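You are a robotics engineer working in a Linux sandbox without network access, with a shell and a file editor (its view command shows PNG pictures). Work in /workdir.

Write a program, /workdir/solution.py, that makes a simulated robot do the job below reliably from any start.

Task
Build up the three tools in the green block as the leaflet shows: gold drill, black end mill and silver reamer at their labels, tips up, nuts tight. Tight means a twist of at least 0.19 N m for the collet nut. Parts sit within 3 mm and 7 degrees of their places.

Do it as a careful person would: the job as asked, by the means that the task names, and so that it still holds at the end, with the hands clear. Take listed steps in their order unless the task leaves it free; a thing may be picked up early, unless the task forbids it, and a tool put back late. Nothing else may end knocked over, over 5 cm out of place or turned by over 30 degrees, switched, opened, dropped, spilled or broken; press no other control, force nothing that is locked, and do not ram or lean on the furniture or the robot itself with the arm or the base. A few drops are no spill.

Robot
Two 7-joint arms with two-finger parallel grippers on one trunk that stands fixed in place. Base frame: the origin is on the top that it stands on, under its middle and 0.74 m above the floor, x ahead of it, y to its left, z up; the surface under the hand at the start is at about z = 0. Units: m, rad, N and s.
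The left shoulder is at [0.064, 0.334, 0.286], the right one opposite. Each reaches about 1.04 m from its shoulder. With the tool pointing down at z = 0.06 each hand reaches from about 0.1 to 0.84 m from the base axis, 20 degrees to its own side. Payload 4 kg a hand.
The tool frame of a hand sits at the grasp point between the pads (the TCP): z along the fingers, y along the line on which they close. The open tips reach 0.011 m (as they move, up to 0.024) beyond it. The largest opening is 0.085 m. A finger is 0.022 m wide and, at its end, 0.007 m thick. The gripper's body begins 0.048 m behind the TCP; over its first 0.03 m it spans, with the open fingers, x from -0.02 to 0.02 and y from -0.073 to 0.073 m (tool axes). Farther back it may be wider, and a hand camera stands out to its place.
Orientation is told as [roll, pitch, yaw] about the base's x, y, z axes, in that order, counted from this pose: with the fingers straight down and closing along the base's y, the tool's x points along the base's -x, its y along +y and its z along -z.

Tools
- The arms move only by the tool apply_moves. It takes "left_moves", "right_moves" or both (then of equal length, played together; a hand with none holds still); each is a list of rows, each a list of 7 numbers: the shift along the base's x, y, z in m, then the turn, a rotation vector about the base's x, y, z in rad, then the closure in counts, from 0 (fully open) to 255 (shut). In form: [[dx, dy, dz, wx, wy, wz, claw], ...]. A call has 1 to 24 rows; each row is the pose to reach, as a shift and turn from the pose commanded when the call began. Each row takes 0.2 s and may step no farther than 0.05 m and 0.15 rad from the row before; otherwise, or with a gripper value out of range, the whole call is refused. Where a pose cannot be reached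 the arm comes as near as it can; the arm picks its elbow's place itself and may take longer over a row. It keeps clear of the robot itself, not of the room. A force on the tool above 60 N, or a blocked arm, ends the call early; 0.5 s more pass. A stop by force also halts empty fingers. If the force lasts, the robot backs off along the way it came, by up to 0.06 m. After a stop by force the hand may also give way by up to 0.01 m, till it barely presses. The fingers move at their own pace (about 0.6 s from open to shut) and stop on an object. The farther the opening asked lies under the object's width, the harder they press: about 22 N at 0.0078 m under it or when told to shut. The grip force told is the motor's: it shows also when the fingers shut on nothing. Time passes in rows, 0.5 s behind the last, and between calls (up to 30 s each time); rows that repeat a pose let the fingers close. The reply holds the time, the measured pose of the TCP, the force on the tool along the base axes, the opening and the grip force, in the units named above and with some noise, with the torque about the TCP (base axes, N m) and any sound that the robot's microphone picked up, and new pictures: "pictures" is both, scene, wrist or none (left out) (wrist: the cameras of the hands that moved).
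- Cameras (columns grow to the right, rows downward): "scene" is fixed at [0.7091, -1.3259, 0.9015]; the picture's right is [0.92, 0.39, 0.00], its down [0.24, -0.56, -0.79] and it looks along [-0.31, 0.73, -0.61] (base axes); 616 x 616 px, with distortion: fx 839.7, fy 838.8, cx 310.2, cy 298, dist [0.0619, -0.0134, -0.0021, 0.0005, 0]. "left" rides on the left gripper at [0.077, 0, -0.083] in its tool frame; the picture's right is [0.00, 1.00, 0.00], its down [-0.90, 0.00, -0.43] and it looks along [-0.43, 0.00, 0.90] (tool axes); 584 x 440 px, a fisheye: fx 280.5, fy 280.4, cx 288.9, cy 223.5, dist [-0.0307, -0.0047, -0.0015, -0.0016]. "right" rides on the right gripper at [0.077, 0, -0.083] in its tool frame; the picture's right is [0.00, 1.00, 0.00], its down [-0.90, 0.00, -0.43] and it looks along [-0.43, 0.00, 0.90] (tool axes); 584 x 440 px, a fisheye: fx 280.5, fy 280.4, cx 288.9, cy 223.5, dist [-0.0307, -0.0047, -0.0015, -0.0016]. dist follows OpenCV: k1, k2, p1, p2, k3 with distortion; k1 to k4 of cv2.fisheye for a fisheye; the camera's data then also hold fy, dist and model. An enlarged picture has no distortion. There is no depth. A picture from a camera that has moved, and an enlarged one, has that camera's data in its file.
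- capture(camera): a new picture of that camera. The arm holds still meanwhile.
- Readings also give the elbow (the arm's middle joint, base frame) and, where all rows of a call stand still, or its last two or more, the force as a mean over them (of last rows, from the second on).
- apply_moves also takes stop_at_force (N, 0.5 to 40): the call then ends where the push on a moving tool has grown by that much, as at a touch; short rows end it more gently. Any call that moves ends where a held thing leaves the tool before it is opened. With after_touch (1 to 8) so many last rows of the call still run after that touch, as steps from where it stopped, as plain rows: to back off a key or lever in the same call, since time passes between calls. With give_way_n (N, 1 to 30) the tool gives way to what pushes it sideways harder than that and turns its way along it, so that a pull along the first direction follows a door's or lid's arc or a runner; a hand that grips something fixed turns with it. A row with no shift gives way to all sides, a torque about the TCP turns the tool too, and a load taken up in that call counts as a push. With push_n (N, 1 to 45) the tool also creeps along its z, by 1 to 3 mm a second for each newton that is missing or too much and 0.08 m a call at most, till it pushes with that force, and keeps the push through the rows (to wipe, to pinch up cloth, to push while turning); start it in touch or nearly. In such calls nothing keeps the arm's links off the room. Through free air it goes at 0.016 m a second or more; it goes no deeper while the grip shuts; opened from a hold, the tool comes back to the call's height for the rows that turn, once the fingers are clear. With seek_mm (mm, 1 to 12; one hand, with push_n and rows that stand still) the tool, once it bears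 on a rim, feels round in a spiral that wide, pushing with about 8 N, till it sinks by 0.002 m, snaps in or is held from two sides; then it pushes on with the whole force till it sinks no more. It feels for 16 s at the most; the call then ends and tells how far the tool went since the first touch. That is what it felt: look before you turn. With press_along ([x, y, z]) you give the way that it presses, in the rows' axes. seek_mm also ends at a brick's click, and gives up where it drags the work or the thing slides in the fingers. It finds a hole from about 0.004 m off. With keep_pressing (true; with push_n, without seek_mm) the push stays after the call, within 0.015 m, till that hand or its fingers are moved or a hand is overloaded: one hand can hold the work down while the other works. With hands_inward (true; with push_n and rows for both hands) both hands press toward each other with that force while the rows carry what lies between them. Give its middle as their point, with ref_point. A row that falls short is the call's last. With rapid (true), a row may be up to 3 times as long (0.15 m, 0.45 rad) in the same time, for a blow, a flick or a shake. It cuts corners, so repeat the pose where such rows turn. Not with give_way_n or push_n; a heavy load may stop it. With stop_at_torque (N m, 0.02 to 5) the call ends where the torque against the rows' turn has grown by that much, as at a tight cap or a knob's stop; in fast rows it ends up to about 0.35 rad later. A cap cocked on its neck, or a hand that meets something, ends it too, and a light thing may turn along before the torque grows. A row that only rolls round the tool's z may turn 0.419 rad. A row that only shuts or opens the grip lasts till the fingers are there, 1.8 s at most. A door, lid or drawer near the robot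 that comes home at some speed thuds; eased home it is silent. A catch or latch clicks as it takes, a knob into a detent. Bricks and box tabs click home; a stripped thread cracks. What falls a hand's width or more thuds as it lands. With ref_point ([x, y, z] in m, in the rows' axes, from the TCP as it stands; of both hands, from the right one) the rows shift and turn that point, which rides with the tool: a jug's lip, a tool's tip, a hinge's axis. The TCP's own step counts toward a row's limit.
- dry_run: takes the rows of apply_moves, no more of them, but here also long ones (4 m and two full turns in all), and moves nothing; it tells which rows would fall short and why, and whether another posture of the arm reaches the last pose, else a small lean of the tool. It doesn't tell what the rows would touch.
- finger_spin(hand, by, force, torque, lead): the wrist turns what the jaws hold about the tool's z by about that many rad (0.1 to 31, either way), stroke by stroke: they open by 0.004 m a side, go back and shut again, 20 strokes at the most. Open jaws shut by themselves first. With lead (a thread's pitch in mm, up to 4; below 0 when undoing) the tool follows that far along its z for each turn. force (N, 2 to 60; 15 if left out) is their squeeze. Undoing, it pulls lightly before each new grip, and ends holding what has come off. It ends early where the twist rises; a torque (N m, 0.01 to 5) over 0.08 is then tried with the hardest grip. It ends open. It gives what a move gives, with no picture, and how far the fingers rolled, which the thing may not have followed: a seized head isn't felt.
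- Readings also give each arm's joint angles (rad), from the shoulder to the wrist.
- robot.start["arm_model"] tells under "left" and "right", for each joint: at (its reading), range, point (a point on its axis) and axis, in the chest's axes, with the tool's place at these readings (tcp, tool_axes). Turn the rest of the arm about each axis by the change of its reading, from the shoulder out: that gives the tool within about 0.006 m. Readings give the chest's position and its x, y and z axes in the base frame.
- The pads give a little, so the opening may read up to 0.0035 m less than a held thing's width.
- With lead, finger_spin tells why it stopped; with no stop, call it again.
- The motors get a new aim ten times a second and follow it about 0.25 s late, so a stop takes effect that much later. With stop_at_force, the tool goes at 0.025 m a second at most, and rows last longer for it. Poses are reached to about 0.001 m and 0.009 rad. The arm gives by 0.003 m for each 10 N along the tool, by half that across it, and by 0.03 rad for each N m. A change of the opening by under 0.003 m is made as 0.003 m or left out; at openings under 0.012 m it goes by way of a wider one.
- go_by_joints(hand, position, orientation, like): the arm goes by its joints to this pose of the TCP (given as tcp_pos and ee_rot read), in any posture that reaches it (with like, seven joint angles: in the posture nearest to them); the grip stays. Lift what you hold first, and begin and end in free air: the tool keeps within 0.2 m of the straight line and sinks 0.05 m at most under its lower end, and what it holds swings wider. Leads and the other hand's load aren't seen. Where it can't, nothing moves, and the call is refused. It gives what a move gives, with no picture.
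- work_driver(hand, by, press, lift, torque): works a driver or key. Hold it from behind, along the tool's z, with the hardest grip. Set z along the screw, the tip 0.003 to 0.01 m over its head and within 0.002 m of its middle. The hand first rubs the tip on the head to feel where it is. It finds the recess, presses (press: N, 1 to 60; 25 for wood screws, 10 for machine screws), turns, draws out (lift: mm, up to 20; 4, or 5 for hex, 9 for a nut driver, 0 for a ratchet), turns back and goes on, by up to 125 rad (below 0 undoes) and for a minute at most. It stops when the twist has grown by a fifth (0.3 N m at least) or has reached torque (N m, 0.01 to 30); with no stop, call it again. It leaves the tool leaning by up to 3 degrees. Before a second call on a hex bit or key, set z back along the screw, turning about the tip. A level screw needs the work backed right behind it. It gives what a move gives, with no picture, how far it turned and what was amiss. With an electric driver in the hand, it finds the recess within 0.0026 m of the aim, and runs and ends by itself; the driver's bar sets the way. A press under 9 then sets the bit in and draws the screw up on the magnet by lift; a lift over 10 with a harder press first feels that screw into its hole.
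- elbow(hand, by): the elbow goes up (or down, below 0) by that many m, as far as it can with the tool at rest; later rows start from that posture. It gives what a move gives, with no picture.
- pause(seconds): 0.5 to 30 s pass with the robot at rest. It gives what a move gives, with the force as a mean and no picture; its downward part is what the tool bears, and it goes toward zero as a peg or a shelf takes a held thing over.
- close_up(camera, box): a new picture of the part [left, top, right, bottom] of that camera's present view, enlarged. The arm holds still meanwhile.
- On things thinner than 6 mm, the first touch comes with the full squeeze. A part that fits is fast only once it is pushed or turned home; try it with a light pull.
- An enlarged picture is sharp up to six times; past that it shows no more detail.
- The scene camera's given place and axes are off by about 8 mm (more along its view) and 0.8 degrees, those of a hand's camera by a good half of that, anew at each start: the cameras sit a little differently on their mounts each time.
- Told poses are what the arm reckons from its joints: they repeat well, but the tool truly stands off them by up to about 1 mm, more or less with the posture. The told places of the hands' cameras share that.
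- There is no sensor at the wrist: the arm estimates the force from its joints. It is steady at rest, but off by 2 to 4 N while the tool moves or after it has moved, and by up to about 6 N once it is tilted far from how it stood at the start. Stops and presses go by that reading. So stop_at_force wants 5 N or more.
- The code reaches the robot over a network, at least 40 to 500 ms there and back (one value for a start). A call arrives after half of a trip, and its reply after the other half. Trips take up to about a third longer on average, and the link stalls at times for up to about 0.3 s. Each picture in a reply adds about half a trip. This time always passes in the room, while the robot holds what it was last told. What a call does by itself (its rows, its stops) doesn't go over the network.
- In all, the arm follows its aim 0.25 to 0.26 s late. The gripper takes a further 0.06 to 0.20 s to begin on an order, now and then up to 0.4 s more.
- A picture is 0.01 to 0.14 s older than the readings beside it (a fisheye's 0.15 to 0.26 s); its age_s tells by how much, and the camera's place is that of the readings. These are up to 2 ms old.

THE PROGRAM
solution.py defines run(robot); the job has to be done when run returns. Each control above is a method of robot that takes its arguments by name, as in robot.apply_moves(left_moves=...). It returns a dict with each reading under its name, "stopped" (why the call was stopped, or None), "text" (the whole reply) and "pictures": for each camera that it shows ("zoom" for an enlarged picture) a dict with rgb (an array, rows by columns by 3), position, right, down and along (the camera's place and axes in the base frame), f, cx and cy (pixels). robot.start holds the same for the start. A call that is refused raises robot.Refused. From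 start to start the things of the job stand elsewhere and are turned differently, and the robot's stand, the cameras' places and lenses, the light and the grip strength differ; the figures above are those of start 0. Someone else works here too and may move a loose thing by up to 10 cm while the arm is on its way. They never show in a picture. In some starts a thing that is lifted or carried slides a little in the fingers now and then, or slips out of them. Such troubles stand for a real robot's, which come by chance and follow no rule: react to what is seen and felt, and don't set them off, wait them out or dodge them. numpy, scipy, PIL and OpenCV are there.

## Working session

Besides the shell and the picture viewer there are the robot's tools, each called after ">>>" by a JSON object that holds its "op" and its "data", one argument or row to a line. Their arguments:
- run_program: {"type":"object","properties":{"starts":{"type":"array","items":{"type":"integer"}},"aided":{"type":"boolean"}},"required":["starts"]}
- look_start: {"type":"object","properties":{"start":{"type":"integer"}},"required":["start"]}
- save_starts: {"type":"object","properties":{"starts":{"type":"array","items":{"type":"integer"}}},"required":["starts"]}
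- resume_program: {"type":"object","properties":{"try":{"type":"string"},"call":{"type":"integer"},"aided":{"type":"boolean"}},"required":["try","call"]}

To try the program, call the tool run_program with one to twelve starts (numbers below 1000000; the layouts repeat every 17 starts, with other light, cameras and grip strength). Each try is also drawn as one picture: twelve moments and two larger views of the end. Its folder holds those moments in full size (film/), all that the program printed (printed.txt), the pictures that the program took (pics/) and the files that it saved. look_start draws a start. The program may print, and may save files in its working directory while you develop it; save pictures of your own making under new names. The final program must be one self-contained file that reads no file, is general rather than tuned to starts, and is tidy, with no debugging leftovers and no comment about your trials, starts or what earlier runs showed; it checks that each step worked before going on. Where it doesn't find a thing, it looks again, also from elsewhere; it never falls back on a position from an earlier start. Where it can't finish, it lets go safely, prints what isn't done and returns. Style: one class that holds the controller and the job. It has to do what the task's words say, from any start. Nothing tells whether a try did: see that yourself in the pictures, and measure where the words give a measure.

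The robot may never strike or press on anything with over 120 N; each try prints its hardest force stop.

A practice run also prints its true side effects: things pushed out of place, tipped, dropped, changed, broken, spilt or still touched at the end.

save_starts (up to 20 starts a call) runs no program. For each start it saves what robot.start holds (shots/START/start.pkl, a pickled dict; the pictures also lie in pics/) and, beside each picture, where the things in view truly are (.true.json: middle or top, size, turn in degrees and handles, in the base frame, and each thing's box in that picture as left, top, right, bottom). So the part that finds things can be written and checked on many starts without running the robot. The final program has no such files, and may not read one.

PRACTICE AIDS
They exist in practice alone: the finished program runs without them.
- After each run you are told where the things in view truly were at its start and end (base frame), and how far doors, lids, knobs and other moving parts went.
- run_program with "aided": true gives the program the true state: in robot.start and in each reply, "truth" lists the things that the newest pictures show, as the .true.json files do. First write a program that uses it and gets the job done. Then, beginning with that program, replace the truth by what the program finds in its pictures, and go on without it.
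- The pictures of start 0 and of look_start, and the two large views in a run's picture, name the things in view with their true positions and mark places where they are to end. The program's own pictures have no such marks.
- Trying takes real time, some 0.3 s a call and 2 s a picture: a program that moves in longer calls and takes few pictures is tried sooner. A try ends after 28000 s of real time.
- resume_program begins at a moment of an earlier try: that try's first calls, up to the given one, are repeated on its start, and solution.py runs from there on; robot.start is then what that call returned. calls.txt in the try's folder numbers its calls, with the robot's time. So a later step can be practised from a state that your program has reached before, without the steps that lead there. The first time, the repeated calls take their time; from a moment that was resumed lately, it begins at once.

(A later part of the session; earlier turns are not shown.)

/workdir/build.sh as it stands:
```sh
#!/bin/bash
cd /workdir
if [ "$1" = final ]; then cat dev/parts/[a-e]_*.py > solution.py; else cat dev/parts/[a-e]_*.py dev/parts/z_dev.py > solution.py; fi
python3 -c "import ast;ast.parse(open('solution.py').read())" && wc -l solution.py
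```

```bash
cd /workdir; sed -n 401,799p dev/parts/e_job.py
```

```text
            del close
            for lead in self.leads(wide, former):
                self.inspect(*lead)
                if not self.missing():
                    self.name_cutters()
                    self.stock_known, self.lost = True, None
                    return
        raise RuntimeError("can't find: " + ", ".join(self.missing()))

    def name_cutters(self):
        cutters = [part for part in self.loose if part.kind in LABELS]
        placed = [part.kind for part in self.known_parts()[len(self.loose):]]
        kinds = [kind for kind in LABELS if kind not in placed]
        if cutters:
            scores = np.array([[cutter.colours[kind] for kind in kinds] for cutter in cutters])
            for cutter, column in zip(cutters, best_pairing(scores)):
                cutter.kind = kinds[column]

    # ------------------------------------------------------------ taking and placing

    def due(self, socket):
        """The kind of part that goes next into the socket."""
        return ("chuck", "collet", socket.cutter, "nut", None)[len(socket.stack)]

    def axis_of(self, socket):
        """Where the socket's axis meets the bench: by the last part that was put in."""
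        return socket.stack[-1].foot * [1, 1, 0] if socket.stack else on_bench(self.block, [socket.x, 0, 0])

    def placings(self, held, socket, headings):
        """For each heading: the pose in which to let go of the held part, the pose above that to come by,
        and the clearance between the two."""
        kind, width = KINDS[held.kind], width_of(held)
        lean = [np.arctan2(held.axis[1], -held.axis[2]), np.arcsin(held.axis[0])]
        seated = poses_holding(held.foot, self.axis_of(socket) + kind.seat * UP,
                               np.c_[np.tile(lean, (len(headings), 1)), headings])
        spheres = np.unique(np.vstack([hand_spheres(width), hand_spheres(width + PLAY)]), axis=0)
        drop = max(kind.rim + 0.001 - lowest(spheres, seated[0]), 0)
        top = max([TRAVEL_HEIGHT] + [part.foot[2] + length_of(part.kind) for part in socket.stack])
        rise = top + SLIDE + 0.01 - kind.seat
        gaps = self.clearance_above(raised(seated, drop), rise - drop, spheres, [*socket.stack, self.unseated])
        return raised(seated, drop), raised(seated, rise), gaps - (drop > 0.018 or held.grip != kind.grips[0])

    def rest_for(self, kind, lean):
        """The most upright rest in which a hand that leans so over a part can put it down, and what that costs."""
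        rests = np.array([rest for rest in KINDS[kind].rests if rest[0] or kind not in LABELS])
        tilts = np.abs(np.abs(lean)[..., None] - rests[:, 0])
        costs = rests[:, 0] + tilts / 2 + 10 * np.maximum(tilts - 0.9, 0)
        return rests[costs.argmin(-1)], costs.min(-1)

    def grasps(self, part, socket=None):
        """Yields (cost, pose of the grasp, pose above it), the best first; with a socket, only such as let the part
        be placed there. The pads lie along the part; the hand may lean over it and come from any side."""
        kind, spheres = KINDS[part.kind], hand_spheres(width_of(part) + PLAY)
        choices = grid(kind.depths, HEADINGS - np.pi, HEADINGS)
        turns = frame_along(part.axis, UP if is_lying(part) else (1, 0, 0))
        turns = turns @ Rotation.from_euler("yz", choices[:, 1:]).as_matrix()
        depth, lean, _ = choices.T
        overlap = depth * np.abs(np.sin(lean)) + 0.011 * np.abs(np.cos(lean))
        usable = (turns[:, 2, 2] > np.cos(MOST_LEAN)) & (np.abs(turns[:, 2, 1]) < 0.6) & (overlap > 0.003)
        usable &= (np.abs(lean) < MOST_LEAN) & (part.grip == kind.grips[0]) | (not socket)
        (depth, lean, _), turns = choices[usable].T, turns[usable]
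        if not usable.any():
            return
        points = np.outer(tip_reach(width_of(part)) - depth, UP)
        poses = poses_holding(points, grip_of(part), Rotation.from_matrix(turns).as_euler("xyz"))
        joints, tilts = joints_of(self.shoulder, poses), np.arccos(turns[:, 2, 2].clip(-1, 1))
        room = room_of(joints)
        costs = np.maximum(np.abs(lean), tilts) if socket else tilts / 2 + self.rest_for(part.kind, lean)[1]
        costs += 30 * (kind.depths[0] - depth) + 0.5 * np.abs(turns[:, 2, 1]) - 5 * np.minimum(room, 0.04)
        costs += 0.02 * np.abs(joints[:, 5] - self.joints()[5])
        order = np.flatnonzero(room > 0)[np.argsort(costs[room > 0])]
        rises = max(TRAVEL_HEIGHT, spheres_of(part)[:, 2].max() + 0.012) - lowest(spheres, poses)

        @lru_cache(maxsize=None)
        def can_place(reach, lean):
            held = copy(part)
            held.axis = np.array([np.sin(lean), 0, -np.cos(lean)])
            held.foot = reach * UP - part.grip * held.axis
            return self.placings(held, socket, self.block[2] + HEADINGS)[2].max() > 0.004

        for first in range(0, len(order), 110):
            batch = order[first:first + 110]
            gaps = self.clearance_above(poses[batch], np.maximum(rises[batch], self.lift_of(part)), spheres, [part])
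            found = [(costs[index] - 25 * min(gap, 0.012), poses[index], raised(poses[index], rises[index]))
                     for index, gap in zip(batch, gaps)
                     if gap > 0.001 + 0.002 * self.touches and (not socket or can_place(points[index, 2], lean[index]))]
            yield from sorted(found, key=lambda grasp: grasp[0])

    def lift_of(self, part):
        """How far a part must be lifted to clear the things on the bench."""
        return max(TRAVEL_HEIGHT + SLIDE + 0.01 - spheres_of(part)[:, 2].min(), 0.085)

    def take_hold(self, part, socket=None):
        """Comes over the part, makes sure of where it is now, and grips it; tells whether it was in reach."""
        self.grip(width_of(part) + PLAY)
        for _ in range(3):
            grasp = next((grasp for _, grasp, above in islice(self.grasps(part, socket), self.touches, 24, 3)
                          if self.travel(above, [grasp])), None)
            if grasp is None:
                return False
            view = self.close_up(middle_of(part), 0.035 + length_of(part.kind) / 3)
            turns = [0.06 * UP] * is_lying(part)
            seen = settle(refine(part, [view], 0.003 * np.eye(3)[:2], turns, (0.006, 0.003)), [view])
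            if seen.score < 0.22:
                self.stock_known, self.unseated = False, None
                raise RuntimeError(f"the {part.kind} is no longer where it was")
            shift, turn = grip_of(seen) - grip_of(part), np.linalg.norm(seen.axis - part.axis)
            vars(part).update(vars(seen))
            if np.linalg.norm(shift) < 0.004 and turn < 0.05:
                break
        grasp = grasp + np.r_[shift, 0, 0, 0]
        self.move(self.line_to(raised(grasp, self.pose()[2] - grasp[2])))
        if self.follow(self.line_to(grasp, 0.006), stop_at_force=9):
            self.touches, self.stock_known = self.touches + 1, False
            raise RuntimeError(f"the fingers touched something on their way to the {part.kind}")
        self.close_on(part)
        pose, axes = self.pose(), tool_axes(self.pose())
        self.held, self.taken_from = moved(part, axes.T, -pose[:3] @ axes), pose
        self.held.foot[1], self.held.hidden = 0.0, 0.0
        self.held.axis = unit(self.held.axis * [1, 0, 1])
        self.loose, self.unseated, self.touches = [other for other in self.loose if other is not part], None, 0
        return True

    def take(self, part, socket=None):
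        if self.take_hold(part, socket):
            self.move(self.line_to(raised(self.pose(), self.lift_of(part)), 0.015))
        return bool(self.held)

    def drag_out(self, chuck):
        """Pulls a lying chuck that can't be lifted where it is into the open, by its foot; tells whether it could."""
        chuck.grip = 0.012
        try:
            if not self.take_hold(chuck):
                return False
        finally:
            chuck.grip = KINDS["chuck"].grips[1]
        ways = np.pad(about_z(HEADINGS)[:, :, 0], ((0, 0), (0, 3)))
        gaps = [self.clearance(self.pose() + far * ways, self.spheres(), floor=-1) for far in np.linspace(0.01, 0.1, 7)]
        way = ways[np.argmax(10 * np.minimum(np.min(gaps, axis=0), 0.002) + gaps[-1])]
        self.follow(self.line_to(self.pose() + 0.1 * way, 0.005), stop_at_force=9)
        dragged = moved(self.held, tool_axes(self.pose()), self.pose()[:3])
        self.loose.append(make_part("chuck", dragged.foot, dragged.axis))
        self.let_go(raised(self.pose(), 0.11))
        return True

    def set_down(self, socket):
        """Puts the held part down in the open, as upright as the hand can, and turned so that it is easy to take."""
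        lean, choices = np.arctan2(self.held.axis[0], -self.held.axis[2]), []
        (tilt, height), _ = self.rest_for(self.held.kind, lean)
        spots = self.spots_round(on_bench(self.block, [0, -0.03, 0]), 0.8, 0.28)
        spots = spots[spots[:, 2] == 0][::23] + height * UP
        angles = grid([0], [lean - np.copysign(tilt, lean)], HEADINGS[::3])
        poses = np.array([poses_holding(middle_of(self.held), spot, angles) for spot in spots])
        merits = np.minimum(np.min([distance(spots) for distance in self.obstacles()], axis=0), 0.07)
        merits += [min(room_of(joints_of(self.shoulder, each)).max(), 0.04) for each in poses]
        merits -= 0.06 * np.linalg.norm((spots - self.block)[:, :2], axis=1)
        for _ in range(8):
            best, merit = merits.argmax(), merits.max()
            merits[np.linalg.norm(spots - spots[best], axis=1) < 0.05] = -1
            gaps = self.clearance_above(raised(poses[best], 0.004), 0.15, hand_spheres(width_of(self.held) + PLAY), ())
            for pose, gap in zip(poses[best][gaps > 0.001], gaps[gaps > 0.001]):
                part = moved(self.held, tool_axes(pose), pose[:3])
                part.grip = KINDS[part.kind].grips[is_lying(part)]
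                grasp = next(self.grasps(part, socket), None) or next(self.grasps(part), [9])
                choices.append((grasp[0] - 25 * min(gap, 0.012) - 10 * merit, pose, part))
        for _, pose, part in sorted(choices, key=lambda choice: choice[0])[:12]:
            above = raised(pose, self.lift_of(part))
            if self.travel(above, [pose]):
                self.lower(raised(pose, -0.001))
                self.let_go(above)
                return self.loose.append(part)
        self.put_back()

    def put_back(self):
        """Puts the held part down where it was taken."""
        above, self.stock_known = raised(self.taken_from, 0.14), False
        if not self.travel(above):
            raise RuntimeError(f"there is no room to put the {self.held.kind} down")
        self.lower(self.taken_from)
        self.let_go(above)

    def let_go(self, above):
        opening, self.held = width_of(self.held) + PLAY, None
        self.grip(opening)
        self.move(self.line_to(above, 0.015))

    def come_over(self, socket):
        """Brings the held part upright over the socket; tells whether it got there."""
        if -self.held.axis[2] < np.cos(MOST_LEAN + 0.1):
            return False
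        poses, aboves, gaps = self.placings(self.held, socket, self.block[2] + HEADINGS)
        joints = joints_of(self.shoulder, poses)
        costs = 0.1 * np.abs(joints[:, 5] - self.joints()[5])
        costs -= 25 * np.minimum(gaps, 0.02) + 10 * np.minimum(room_of(joints), 0.04)
        best = [index for index in np.argsort(costs) if gaps[index] > 0.002]
        return any(self.travel(aboves[index], [poses[index]]) for index in best[:12:2])

    def place(self, socket):
        """Lowers the held part into the socket and lets go. Where it meets the rim, it is tried a little aside."""
        name, kind = self.held.kind, KINDS[self.held.kind]
        if socket.stack and name != "nut":
            view = self.close_up(self.axis_of(socket) + kind.rim * UP, 0.05)
            socket.stack[-1] = refine(socket.stack[-1], [view], 0.0007 * np.eye(3)[:2], weight=0.01)
        (release,), (above,), _ = self.placings(self.held, socket, self.pose()[5:])
        foot = (tool_axes(release) @ self.held.foot)[2]
        release = raised(release, -0.002 * (release[2] + foot < kind.seat + 0.0005))
        for step in range(19):
            aside = np.r_[0.0008 * np.sqrt(step) * about_z(2.4 * step)[:, 0], 0, 0, 0]
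            self.move(self.line_to(above + aside))
            self.lower(release + aside)
            if self.pose()[2] + foot < max(kind.rim - 0.004, kind.seat + SLIDE + 0.002):
                if name == "chuck" and self.pose()[2] + foot > kind.seat + 0.003:
                    self.unseated = make_part(name, self.axis_of(socket) + (kind.seat + KEY_HEIGHT) * UP)
                return self.let_go(above + aside)
            self.move(self.line_to(above + aside))
        self.set_down(socket)
        raise RuntimeError(f"the {name} does not go in")

    def sighting(self, name, socket, heights):
        """The part on the socket's axis, with its foot at one of these heights, that two close-ups show best."""
        base = self.axis_of(socket)
        point = base + (KINDS[name].seat + 0.6 * length_of(name)) * UP
        views = [self.close_up(point, 0.06)]
        side = 0.8 * UP - 0.6 * unit((views[0].eye - point) * [1, 1, 0] @ about_z(1.2))
        views += filter(None, [self.look_at(point, 0.06, side, views)])
        fits = [refine(make_part(name, base + z * UP, hidden=round(max(KINDS[name].rim - z, 0), 3)), views,
                       0.0007 * np.eye(3), 0.02 * np.eye(3)[:2], (0.002,), weight=0.01) for z in heights]
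        return max(fits, key=lambda fit: fit.score), views

    def check_seat(self, socket):
        name = self.due(socket)
        kind = KINDS[name]
        rises = [0] if name in LABELS else np.arange(0, min(max(kind.rim - kind.seat, 0.012), 0.02), 0.003)
        part, views = self.sighting(name, socket, np.add(kind.seat, rises))
        self.unseated = None
        if part.score < 0.2:
            self.stock_known = False
            raise RuntimeError(f"the {name} does not show in its place")
        if part.foot[2] > kind.seat + 0.004 or part.axis[2] < np.cos(0.12):
            self.unseated = part
            raise RuntimeError(f"the {name} does not sit right")
        part = make_part(name, middle_of(part) * [1, 1, 0] + kind.seat * UP, hidden=round(max(kind.rim - kind.seat, 0), 3))
        socket.stack.append(refine(part, views, 0.0007 * np.eye(3)[:2], weight=0.01))

    def install(self, socket):
        """Puts in the part that is due; of several, the one that is easiest to take.
        One that lies awkwardly is only put down anew; if it is hemmed in, its neighbour is."""
        name = self.due(socket)
        if not self.held and not (self.unseated and name == "chuck"):
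            parts = [self.unseated] if self.unseated else [part for part in self.loose if part.kind == name]
            part = min(parts, key=lambda part: next(self.grasps(part, socket), [np.inf])[0])
            near = sorted(self.loose, key=lambda other: np.linalg.norm(middle_of(other) - middle_of(part)))
            if not self.take(part, socket) and not self.take(part):
                if name == "chuck" and is_lying(part) and self.drag_out(part):
                    return
                if not any(self.take(other) for other in near if other is not part and not other.hidden
                           and np.linalg.norm(middle_of(other) - middle_of(part)) < 0.09):
                    self.loose = [other for other in self.loose if other is not part]
                    self.stock_known, self.touches = False, 0
                    raise RuntimeError(f"the {name} is out of reach")
        if self.held:
            if self.held.kind != name or not self.come_over(socket):
                return self.set_down(socket if self.held.kind == name else None)
            self.place(socket)
        if self.unseated and name == "chuck":
            self.turn_home(socket)
        self.check_seat(socket)

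    # ------------------------------------------------------------ turning

    def come_round(self, socket, part, middle, top):
        """Brings the open fingers down round a part in the socket, at the height of middle; returns a run of poses,
        as long and as upright as there is room for, that turns it clockwise. The part lies as deep between the pads
        as the top of the tool allows, since they squeeze harder there."""
        self.grip(width_of(part) + PLAY)
        headings, strokes = -0.13 * np.arange(70), []
        for lean in np.radians([0, 10, -10, 20, -20, 30, -30]):
            point = max((top - middle) * np.cos(lean) + 0.005 * abs(np.sin(lean)) + 0.0025 - PALM_DEPTH, 0.003) * UP
            poses = poses_holding(point, self.axis_of(socket) + middle * UP, grid([0], [lean], headings))
            gaps = self.clearance_above(poses, 0.08, self.spheres(), [*socket.stack, part])
            gaps = np.minimum(gaps, room_of(joints_of(self.shoulder, poses)))
            for count in (22, 16, 10, 7):
                least = np.lib.stride_tricks.sliding_window_view(gaps, count).min(1)
                if least.max() > 0.002:
                    strokes.append((abs(lean) - 0.02 * count, poses[least.argmax():][:count]))
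        for _, stroke in sorted(strokes, key=lambda item: item[0])[:8]:
            if self.travel(raised(stroke[0], 0.085), list(stroke[::3])):
                if self.follow(self.line_to(stroke[0], 0.006), stop_at_force=9):
                    raise RuntimeError(f"the fingers touched something on their way to the {part.kind}")
                return stroke
        raise RuntimeError(f"the hand can't get round the {part.kind}")

    def turn_home(self, socket):
        """Presses the chuck onto the keys and turns it, by half a turn at the most, until its slots drop over them."""
        chuck, level = self.unseated, KINDS["chuck"].seat + KEY_HEIGHT
        stroke = self.come_round(socket, chuck, level + chuck.grip, level + length_of("chuck"))
        for index in islice(cycle(range(0, len(stroke) - 3, 3)), 10):
            if index == 0:
                self.grip(width_of(chuck) + PLAY)
                self.follow(self.line_to(stroke[0]))
                self.close_on(chuck)
            path = np.linspace(stroke[index], stroke[index + 3], 9)[1:]
            self.follow(raised(path, self.pose()[2] - stroke[0, 2]), push_n=6, press_along=[0, 0, -1])
            if self.pose()[2] < stroke[0, 2] - 0.0035:
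                break
        self.grip(width_of(chuck) + PLAY)
        self.move(self.line_to(raised(self.pose(), 0.06), 0.015))

    def swing(self, poses):
        """Turns through the poses. They count from the first one, so that a load does not draw the hand aside."""
        if self.call("apply_moves", **self.rows(poses[1:], poses[0]), rapid=True):
            raise RuntimeError("the hand was stopped in its turn")

    def twist_along(self, poses):
        """Turns through the poses one by one; returns the mean reading of the twist."""
        readings = []
        for first in range(len(poses) - 1):
            self.swing(poses[first:first + 2])
            readings.append(self.reading("torque")[2])
        return np.mean(readings)

    def tighten(self, socket):
        """Screws the nut down stroke by stroke until the pads slip on it, then checks its twist and its height."""
        (cutter, nut), home = socket.stack[2:], KINDS["nut"].seat - THREAD_LENGTH
        stroke = self.come_round(socket, nut, home + 0.012, cutter.foot[2] + length_of(cutter.kind))
        stroke = raised(stroke, np.linspace(0, -0.001, len(stroke)))[::3]
        turns = max(nut.foot[2] - home, 0) / THREAD_PITCH + 0.5
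        for _ in np.arange(0, turns * 2 * np.pi, stroke[0, 5] - stroke[-1, 5]):
            self.close_on(nut)
            self.swing(stroke)
            self.grip(width_of(nut) + PLAY)
            self.swing(stroke[::-1])
        steps = np.linspace(stroke[0], stroke[2], 9)
        idle = self.twist_along(steps)
        self.swing(stroke[2::-1])
        self.close_on(nut)
        twist = self.twist_along(steps) - idle
        self.grip(width_of(nut) + PLAY)
        self.move(self.line_to(raised(self.pose(), 0.06), 0.015))
        seen, _ = self.sighting("nut", socket, home + np.arange(-0.003, 0.011, 0.003))
        if seen.foot[2] > KINDS["nut"].seat - THREAD_PITCH:
            self.unseated = socket.stack.pop()
            raise RuntimeError("the nut has not caught its thread")
        nut.foot[2] = seen.foot[2]
        if twist < TIGHT or nut.foot[2] > home + THREAD_PITCH:
            raise RuntimeError("the nut is not tight yet")
        socket.tight = True

    # ------------------------------------------------------------ the job

    def next_step(self):
        """The first step of the leaflet that is not yet done, or None."""
        if not self.stock_known and not self.held:
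            return self.take_stock
        for level in range(4):
            for socket in self.sockets:
                if len(socket.stack) == level:
                    return partial(self.install, socket)
                if level == 3 and not socket.tight:
                    return partial(self.tighten, socket)
        return None

    def build(self):
        self.choose_hand()
        attempts = Counter()
        while step := self.next_step():
            progress = sum(len(socket.stack) + socket.tight for socket in self.sockets)
            attempts[progress] += 1
            if attempts[progress] > 14:
                raise RuntimeError("this step has been tried too often")
            try:
                step()
            except (RuntimeError, self.robot.Refused) as trouble:
                print(f"Once more: {trouble}.")
                self.back_off()

    def leave(self):
        """Sets down what is still held, where it was taken, and takes the hand clear."""
        with suppress(RuntimeError, self.robot.Refused):
            if self.held:
                self.put_back()
        self.back_off()
        self.follow(self.line_to(raised(self.pose(), 0.05)))

    def run(self):
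        try:
            self.build()
            print("The three tools are built and their nuts are tight.")
        except (RuntimeError, self.robot.Refused) as trouble:
            print(f"Stopped: {trouble}.")
            for socket in self.sockets:
                left = ["chuck", "collet", "cutter", "nut", "tightening"][len(socket.stack) + socket.tight:]
                print(f"Not done for the {socket.cutter or 'tool'}: {', '.join(left) or 'nothing'}.")
        if self.hand:
            self.leave()


def run(robot):
    ToolBuilder(robot).run()
```

```bash
cd /workdir; cat dev/parts/z_dev.py; cat dev/lg.sh; cat dev/ed.py; cat dev/cut.py; cat dev/common.py; ls; ls dev
```

```text
# ================================================================ DEV ONLY
import pickle, time, resource, glob, os
np.set_printoptions(precision=4, suppress=True, linewidth=200)
CFG = {}
exec(open('/workdir/dev/cfg.py').read(), CFG)
NAME = {'collet chuck': 'chuck', 'collet': 'collet', 'collet nut': 'nut', 'twist drill': 'drill', 'end mill': 'mill', 'reamer': 'reamer'}
LOG = open('log.txt', 'w')
_print = print
class Spy:
    def __init__(s, robot): s.r = robot; s.start = robot.start; s.Refused = robot.Refused; s.n = s.m = 0; s.aided = 'truth' in robot.start; s.t = robot.start.get('time', 0); s.truth = []; s.t0 = time.time(); s.np = 0
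    def __getattr__(s, name):
        def f(**k):
            s.n += 1
            if s.t > CFG.get('LIMIT', 1600) or s.n > CFG.get('CALLS', 1e9): raise KeyboardInterrupt('dev limit')
            try: r = getattr(s.r, name)(**k)
            except s.Refused as e: log('REFUSED', name, str(e)[:60], *[np.round(k[a], 2) for a in ('position', 'orientation', 'like') if a in k]); raise
            s.t = r.get('time', s.t); s.m += 1
            if r.get('pictures'): s.truth = r.get('truth') or []; s.np += 1
            if name == 'dry_run':
                if 'every row' not in r['text']: log('  dry:', r['text'][:400].replace('\n', '|'))
            elif name not in ('capture', 'close_up'):
                odd = [l for l in r['text'].split('\n') if not l.startswith(('time', 'left_', 'right_', 'chest', 'left joints allow', 'right joints allow'))]
                h = 'left' if 'left_moves' in k or k.get('hand') == 'left' else 'right'
                o = {a: b for a, b in k.items() if not a.endswith('moves') and a not in ('hand', 'position', 'orientation', 'like')}
                if 'like' in k: o = f"off {1e3 * np.linalg.norm(np.subtract(k['position'], r[h + '_tcp_pos'])):.1f} dq {np.abs(np.subtract(k['like'], r[h + '_joint angles'])).max():.2f}"
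                log('   ', name[:5], len(k.get(h + '_moves', [])), o or '', np.array(r[h + '_tcp_pos']), np.array(r[h + '_ee_rot']), 'F', np.array(r[h + '_ft_force']), 'Tz', r[h + '_torque'][2], 'w', r[h + '_gripper_width'], r[h + '_gripper_force'], 'q', np.round(r[h + '_joint angles'], 2), '|'.join(odd)[:400])
            return r
        return f
def log(*a):
    _print(f'[{SPY.n} {SPY.t:.0f}s {time.time() - SPY.t0:.0f}r]', *a, file=LOG, flush=True)
def print(*a):
    log('PRINT', *a)
    if not str(a[0]).startswith(('Once', 'Not done')): _print(f'[{SPY.n} {SPY.t:.0f}s]', *a)
def err(p):
    T = [t for t in SPY.truth if t['name'] in NAME and (NAME[t['name']] == p.kind or p.kind in LABELS and NAME[t['name']] in LABELS)]
    s = f'{p.kind} mid {middle_of(p)} tilt {np.degrees(np.arccos(np.clip(p.axis[2], -1, 1))):.1f} score {p.score:.2f}'
    if T:
        t = min(T, key=lambda t: np.linalg.norm(middle_of(p) - t['centre']))
        s += f" ERR {np.round(1e3 * (middle_of(p) - t['centre']), 1)} true tilt {t['tilt']}"
        s += f" yaw {t['yaw']}"
    return s
def shot(v, parts, tag):
    im = v.rgb.copy()
    for p in parts:
        sight = unit(v.eye - p.foot - p.axis * length_of(p.kind) * .7); st = int(round(np.degrees(np.arccos(sight @ p.axis)) / 4))
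        X = contours(p.kind, p.hidden, 64)[st][0] @ frame_along(p.axis, sight).T + p.foot
        for k, u in enumerate(project(v, X)): cv2.circle(im, (int(u[0] * 16), int(u[1] * 16)), 20, (255, 0, 0) if k < 64 else (0, 255, 255), -1, cv2.LINE_AA, 4)
    cv2.putText(im, f'{SPY.n} {tag} ' + ' '.join(f'{p.score:.2f}' for p in parts[:1]), (5, 30), 0, 1, (255, 255, 0), 2)
    Image.fromarray(im).save(f'o_{SPY.n:04d}_{tag}.jpg', quality=85)
_settle = settle
def settle(p, views):
    r = _settle(p, views); LAST.append(r); return r
LAST = []
class Dev(ToolBuilder):
    def close_up(J, *a):
        J.view = super().close_up(*a); return J.view
    def view_of(J, P):
        v = super().view_of(P)
        if CFG.get('KEEP'):
            pickle.dump(dict(P, rgb=cv2.imencode('.png', P['rgb'])[1], pose=J.pose(), width=J.reading('gripper_width'), mount=J.mount, truth=SPY.truth, held=J.held and {k: x for k, x in vars(J.held).items() if k != 'view'}), open(f'v_{SPY.n:04d}.pkl', 'wb'))
        return v
    def set_fixtures(J, *a):
        J.places = a; log('fixtures', J.block, J.mount, a); super().set_fixtures(*a)
    def read_labels(J):
        r = super().read_labels(); log('labels', [(s.x, s.cutter) for s in J.sockets], len(r)); return r
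    def inspect(J, kinds, point, reach):
        n, c = len(J.loose), SPY.n; LAST.clear(); super().inspect(kinds, point, reach)
        if SPY.n > c:
            best = sorted(LAST, key=lambda p: -p.score)
            log('inspect', kinds[:2], point, '->', err(J.loose[-1]) if len(J.loose) > n else 'NOTHING', [(p.kind, round(float(p.score), 2)) for p in best[:3]])
            shot(J.view, J.loose[n:] or best[:1], 'insp' if len(J.loose) > n else 'none')
    def take_stock(J):
        super().take_stock(); log('stock', [(p.kind, p.foot.round(3)) for p in J.loose], 'MB', resource.getrusage(0).ru_maxrss // 1024)
    def take(J, part, socket=None):
        log('take', err(part), 'socket', socket and socket.x); r = super().take(part, socket)
        if r: log('taken', J.taken_from, 'held', J.held.foot, J.held.axis)
        if r and 'DROP' in CFG: CFG['DROP'](J, globals())
        return r
    def follow(J, path, **o):
        if o.get('stop_at_force') == 9 and LAST and not getattr(J, 'turning', 0): log('hover', err(LAST[-1])); shot(J.view, LAST[-1:], 'hover')
        return super().follow(path, **o)
    def come_round(J, *a):
        J.turning = 1
        try: r = super().come_round(*a)
        finally: J.turning = 0
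        log('stroke', len(r), r[0], r[-1, 5]); return r
    def lower(J, goal):
        if J.held and SPY.aided:
            p = moved(J.held, tool_axes(J.pose()), J.pose()[:3]); v = J.close_up(middle_of(p), .07); log('dead', err(p)); shot(v, [p], 'held')
        r = super().lower(goal)
        if J.held: log('lowered', moved(J.held, tool_axes(J.pose()), J.pose()[:3]).foot, r)
        return r
    def twist_along(J, poses):
        r = super().twist_along(poses); log('twist', r.round(3)); return r
    def sighting(J, name, socket, heights):
        p, V = super().sighting(name, socket, heights); log('sight', err(p), 'foot', p.foot[2].round(4), 'axis off', (1e3 * (J.axis_of(socket) - on_bench(J.block, [socket.x, 0, 0]))).round(1), 'views', [np.arccos(unit(v.eye - middle_of(p))[2]).round(2) for v in V])
        for k, v in enumerate(V): shot(v, [p], f'sight{k}')
        return p, V
    def next_step(J):
        step = super().next_step()
        if J.block is not None and hasattr(J, 'places') and not J.held:
            strip = lambda p: p and dict(vars(p))
            pickle.dump(dict(block=J.block, mount=J.mount, places=J.places, hand=J.hand, told=J.camera.told, cam={k: x for k, x in vars(J.camera).items() if k in ('focal', 'centre', 'fisheye')}, opening=J.opening, readings={k: x for k, x in J.readings.items() if k != 'pictures'},
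                             loose=[strip(p) for p in J.loose], sockets=[dict(vars(s), stack=[strip(p) for p in s.stack]) for s in J.sockets], known=J.stock_known, lost=strip(J.lost), unseated=strip(J.unseated)), open(f'state_{SPY.m:04d}.pkl', 'wb'))
        if step: log('=====', SPY.m, getattr(step, 'func', step).__name__, [(x.x, J.due(x)) for x in getattr(step, 'args', ())])
        if CFG.get('EXP') and J.stock_known: return CFG['EXP'](J, globals())
        if step and 'UNTIL' in CFG and CFG['UNTIL'](J): return None
        return step
    def choose_hand(J):
        if not CFG.get('STATE'): super().choose_hand(); return log('hand', J.hand, J.block)
        S = pickle.load(open(CFG['STATE'], 'rb')); SPY.n = SPY.m = int(CFG['STATE'][-8:-4])
        J.readings = {**S['readings'], **J.readings}; J.block, J.mount, J.hand, J.opening = S['block'], S['mount'], S['hand'], S['opening']; J.shoulder = SHOULDERS[J.hand]
        def part(p):
            if p: p = SimpleNamespace(**p); p.grip = getattr(p, 'grip', KINDS[p.kind].grips[is_lying(p)]); return p
        J.loose = [part(p) for p in S['loose']]; J.sockets = [SimpleNamespace(**dict(s, stack=[part(p) for p in s['stack']])) for s in S['sockets']]; J.stock_known = S.get('known', True); J.lost = part(S.get('lost')); J.unseated = part(S.get('unseated'))
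        J.camera = SimpleNamespace(told=S['told'], seen=np.ones((440, 584)), **S['cam']); set_mount(J.camera, J.mount); J.set_fixtures(*S['places'])
        if 'HOOK' in CFG: CFG['HOOK'](J, globals())
def run(robot):
    global SPY
    SPY = Spy(robot)
    for f, more in CFG.get('STATES', {}).items():
        R = pickle.load(open(f, 'rb'))['readings']
        if abs(R['time'] - robot.start.get('time', -99)) < 25 and all(np.abs(np.subtract(R[k], robot.start.get(k, R[k]))).max() < .02 for k in ('left_joint angles', 'right_joint angles')): CFG.update(more, STATE=f)
    try: Dev(SPY).run()
    except BaseException:
        import traceback; log(traceback.format_exc()); print('CRASH', traceback.format_exc()[-300:])
    print('real', round(time.time() - SPY.t0), 'pics', SPY.np, 'MB', resource.getrusage(0).ru_maxrss // 1024)
#!/bin/bash
# compact log: lg.sh run from to
awk -v a=${2:-0} -v b=${3:-99999} '{n=substr($1,2)+0} n>=a && n<=b' /workdir/runs/$1/log.txt | sed -E "s/ q \[[^]]*\]//; s/ [0-9]+r\]/]/; s/  +/ /g; s/\{'stop_at_force': ([0-9]+)\}/stop\1/; s/\{'push_n': ([0-9]+)[^}]*\}/push\1/; s/stopped in row ([0-9]+) \([a-z]+ hand\): the force on the tool changed.*/STOP\1/; s/\[ /[/g; s/ \]/]/g" | cut -c1-${4:-190}
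class Ed:
    def __init__(e,f): e.f='/workdir/dev/'+f; e.s=open(e.f).read()
    def rep(e,a,b):
        assert e.s.count(a)>=1,a
        e.s=e.s.replace(a,b); return e
    def block(e,start,end,new):
        a=e.s.index(start); b=e.s.index(end,a+1) if end else len(e.s); e.s=e.s[:a]+new+e.s[b:]; return e
    def save(e): open(e.f,'w').write(e.s)
from common import *
import re
def looks():
    out=[]
    for d in sorted(glob.glob('../runs/02[78]_*')):
        cur=None
        for l in open(d+'/log.txt'):
            if 'DROPPED' in l:
                k=l.split('DROPPED')[1].split()[0]; T=eval(l[l.index('[',5):]); cur=SimpleNamespace(d=d[8:],kind=k,t=T and T[0],fs=[]); out.append(cur)
            if 'LOOK' in l: cur.fs.append(f"{d}/v_{int(l[1:].split()[0]):04d}.pkl")
    return [c for c in out if c.fs]
if __name__=='__main__':
    ims=[]
    for c in [c for c in looks() if c.d[2]=='8' and c.kind!='drill']:
        print(c.d,c.kind,c.t['centre'],c.t['tilt'],c.t['yaw'],len(c.fs))
        for f in c.fs[:2]:
            v=loadv(f); u=project(v,np.array(c.t['centre'])); r=0.05/np.linalg.norm(v.eye-c.t['centre'])*v.focal[0]
            im=cv2.resize(cv2.getRectSubPix(v.rgb,(int(2*r),int(2*r)),tuple(map(float,u))),(280,280),interpolation=cv2.INTER_AREA); cv2.putText(im,c.d[4:]+' '+c.kind,(4,16),0,.5,(255,0,0)); ims.append(im)
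    ims+=[0*ims[0]]*(-len(ims)%6)
    Image.fromarray(np.vstack([np.hstack(ims[i:i+6]) for i in range(0,len(ims),6)])).save('/tmp/a.png')
import sys,pickle,time,glob,os; sys.path.insert(0,'/workdir')
from mont import mont
for f in sorted(glob.glob('/workdir/dev/parts/[a-e]_*.py')): exec(compile(open(f).read(),f,'exec'))
np.set_printoptions(precision=4,suppress=True,linewidth=170)
def load(s):
    return pickle.load(open(glob.glob(f'/workdir/runs/01[78]_start{s}/pics.pkl')[0],'rb'))
def view_of(P,mount=np.zeros(6)):
    hand=()
    if 'pose' in P:
        sp=hand_spheres(P.get('width',0.0853)); hand=np.c_[P['pose'][:3]+sp[:,:3]@tool_axes(P['pose']).T,sp[:,3]]
    v=make_view(P,mount,hand); v.tag=P.get('tag'); return v
def truths(Ps):
    T={}
    for P in Ps:
        for t in P.get('truth') or []: T[(t['name'],*np.round(t['centre'],2))]=t
    return list(T.values())
STARTS=[1,2,3,4,5,6,7,9,10,12,13,16]
NAME={'collet chuck':'chuck','collet':'collet','collet nut':'nut','twist drill':'drill','end mill':'mill','reamer':'reamer'}
def draw(v,parts,im=None):
    im=v.rgb.copy() if im is None else im
    for p in parts:
        sight=unit(v.eye-p.foot-p.axis*length_of(p.kind)*.7); st=int(round(np.degrees(np.arccos(sight@p.axis))/4))
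        X=contours(p.kind,p.hidden,64)[st][0]@frame_along(p.axis,sight).T+p.foot
        for k,u in enumerate(project(v,X)): cv2.circle(im,(int(u[0]*16),int(u[1]*16)),20,(255,0,0) if k<64 else (0,255,255),-1,cv2.LINE_AA,4)
    return im
def loadv(f):
    P=pickle.load(open(f,'rb')); P['rgb']=cv2.imdecode(P['rgb'],cv2.IMREAD_UNCHANGED); v=view_of(P,P['mount']); v.P=P; return v
build.sh
dev
mont.py
pics
runs
shots
show.sh
solution.py
start0
__pycache__
cal.pkl
cfg.py
common.py
cut.py
e1.py
e2.py
e3.py
ed.py
fix.pkl
lay.py
lg.sh
lib.py
m1.py
m2.py
m3.py
m4.py
meas.py
mock.py
o1.txt
o2.txt
p1.py
p10.py
p11.py
p12.py
p13.py
p14.py
p2.py
p3.py
p4.py
p5.py
p6.py
p7.py
p8.py
p9.py
parts
plan.py
q.py
q2.py
q3.py
q4.py
q5.py
q6.py
r1.py
r2.py
r3.py
r4.py
r5.py
r6.py
r7.py
st.py
surv.py
t_motion.py
t_post.py
v1.py
x0.npy
```

```bash
cd /workdir; ls runs/026_start14/state_* runs/026_start11/state_* | tr '\n' ' '; cat > dev/cfg.py <<'E'
KEEP=1
LIMIT=2500
STATES={'/workdir/runs/026_start14/state_0294.pkl':{}, '/workdir/runs/026_start11/state_0353.pkl':{}}
E
./build.sh
```

```text
runs/026_start11/state_0063.pkl runs/026_start11/state_0094.pkl runs/026_start11/state_0125.pkl runs/026_start11/state_0156.pkl runs/026_start11/state_0166.pkl runs/026_start11/state_0172.pkl runs/026_start11/state_0215.pkl runs/026_start11/state_0234.pkl runs/026_start11/state_0253.pkl runs/026_start11/state_0271.pkl runs/026_start11/state_0293.pkl runs/026_start11/state_0313.pkl runs/026_start11/state_0332.pkl runs/026_start11/state_0353.pkl runs/026_start11/state_0366.pkl runs/026_start11/state_0381.pkl runs/026_start11/state_0390.pkl runs/026_start11/state_0415.pkl runs/026_start11/state_0441.pkl runs/026_start11/state_0459.pkl runs/026_start11/state_0503.pkl runs/026_start11/state_0528.pkl runs/026_start11/state_0553.pkl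 runs/026_start11/state_0578.pkl runs/026_start11/state_0603.pkl runs/026_start11/state_0632.pkl runs/026_start11/state_0665.pkl runs/026_start11/state_0690.pkl runs/026_start11/state_0705.pkl runs/026_start11/state_0730.pkl runs/026_start14/state_0060.pkl runs/026_start14/state_0090.pkl runs/026_start14/state_0121.pkl runs/026_start14/state_0152.pkl runs/026_start14/state_0171.pkl runs/026_start14/state_0190.pkl runs/026_start14/state_0209.pkl runs/026_start14/state_0232.pkl runs/026_start14/state_0252.pkl runs/026_start14/state_0272.pkl runs/026_start14/state_0294.pkl runs/026_start14/state_0329.pkl runs/026_start14/state_0362.pkl runs/026_start14/state_0387.pkl runs/026_start14/state_0400.pkl runs/026_start14/state_0413.pkl runs/026_start14/state_0438.pkl runs/026_start14/state_0463.pkl runs/026_start14/state_0488.pkl runs/026_start14/state_0513.pkl runs/026_start14/state_0538.pkl runs/026_start14/state_0563.pkl runs/026_start14/state_0588.pkl runs/026_start14/state_0613.pkl runs/026_start14/state_0638.pkl 1551 solution.py
```

>>> {"op": "resume_program", "data": {
  "try": "026_start14",
  "call": 294,
  "aided": true
}}

```text
start 14: the program ran to its end; ended at 1062 s after 251 calls; force stops 0; side effects: none; picture: runs/029_start14/film.png
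truly, at the start (base frame, m): collet chuck middle [0.178, -0.153, 0.049], turned -79.0 degrees; collet middle [0.423, -0.256, 0.018], turned 111.0 degrees; twist drill middle [0.429, -0.469, 0.044], turned -44.0 degrees; collet chuck middle [0.246, -0.06, 0.049], turned -137.0 degrees; collet middle [0.239, -0.479, 0.018], turned -128.0 degrees; end mill middle [0.479, -0.418, 0.041], turned -44.0 degrees; collet chuck middle [0.386, -0.183, 0.049], turned 71.0 degrees; collet middle [0.287, -0.424, 0.018], turned -88.0 degrees; reamer middle [0.379, -0.521, 0.046], turned -44.0 degrees; collet nut middle [0.42, -0.561, 0.035], turned -44.0 degrees; collet nut middle [0.47, -0.509, 0.035], turned -44.0 degrees; collet nut middle [0.52, -0.458, 0.035], turned -44.0 degrees; leaflet middle [0.468, -0.029, 0.133], turned -44.0 degrees; collet stand middle [0.429, -0.469, 0.012], turned -44.0 degrees
truly, at the end (base frame, m): collet chuck middle [0.23, -0.201, 0.063], turned 134.0 degrees; collet middle [0.297, -0.269, 0.106], turned 116.0 degrees; twist drill middle [0.23, -0.202, 0.126], turned 15.0 degrees; collet chuck middle [0.297, -0.269, 0.063], turned 134.0 degrees; collet middle [0.364, -0.336, 0.106], turned -89.0 degrees; end mill middle [0.297, -0.269, 0.123], turned -12.0 degrees; collet chuck middle [0.364, -0.336, 0.063], turned -46.0 degrees; collet middle [0.23, -0.202, 0.106], turned -31.0 degrees; reamer middle [0.364, -0.336, 0.128], turned 27.0 degrees; collet nut middle [0.364, -0.336, 0.113], turned -9.0 degrees; collet nut middle [0.23, -0.201, 0.113], turned 11.0 degrees; collet nut middle [0.297, -0.269, 0.113], turned -44.0 degrees; leaflet middle [0.468, -0.029, 0.133], turned -44.0 degrees; collet stand middle [0.429, -0.469, 0.012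], turned -44.0 degrees; blue holder stand middle [0.071, -0.099, 0.028], turned -45.0 degrees
[543 1059s] The three tools are built and their nuts are tight.
[545 1062s] real 800 pics 14 MB 148
```

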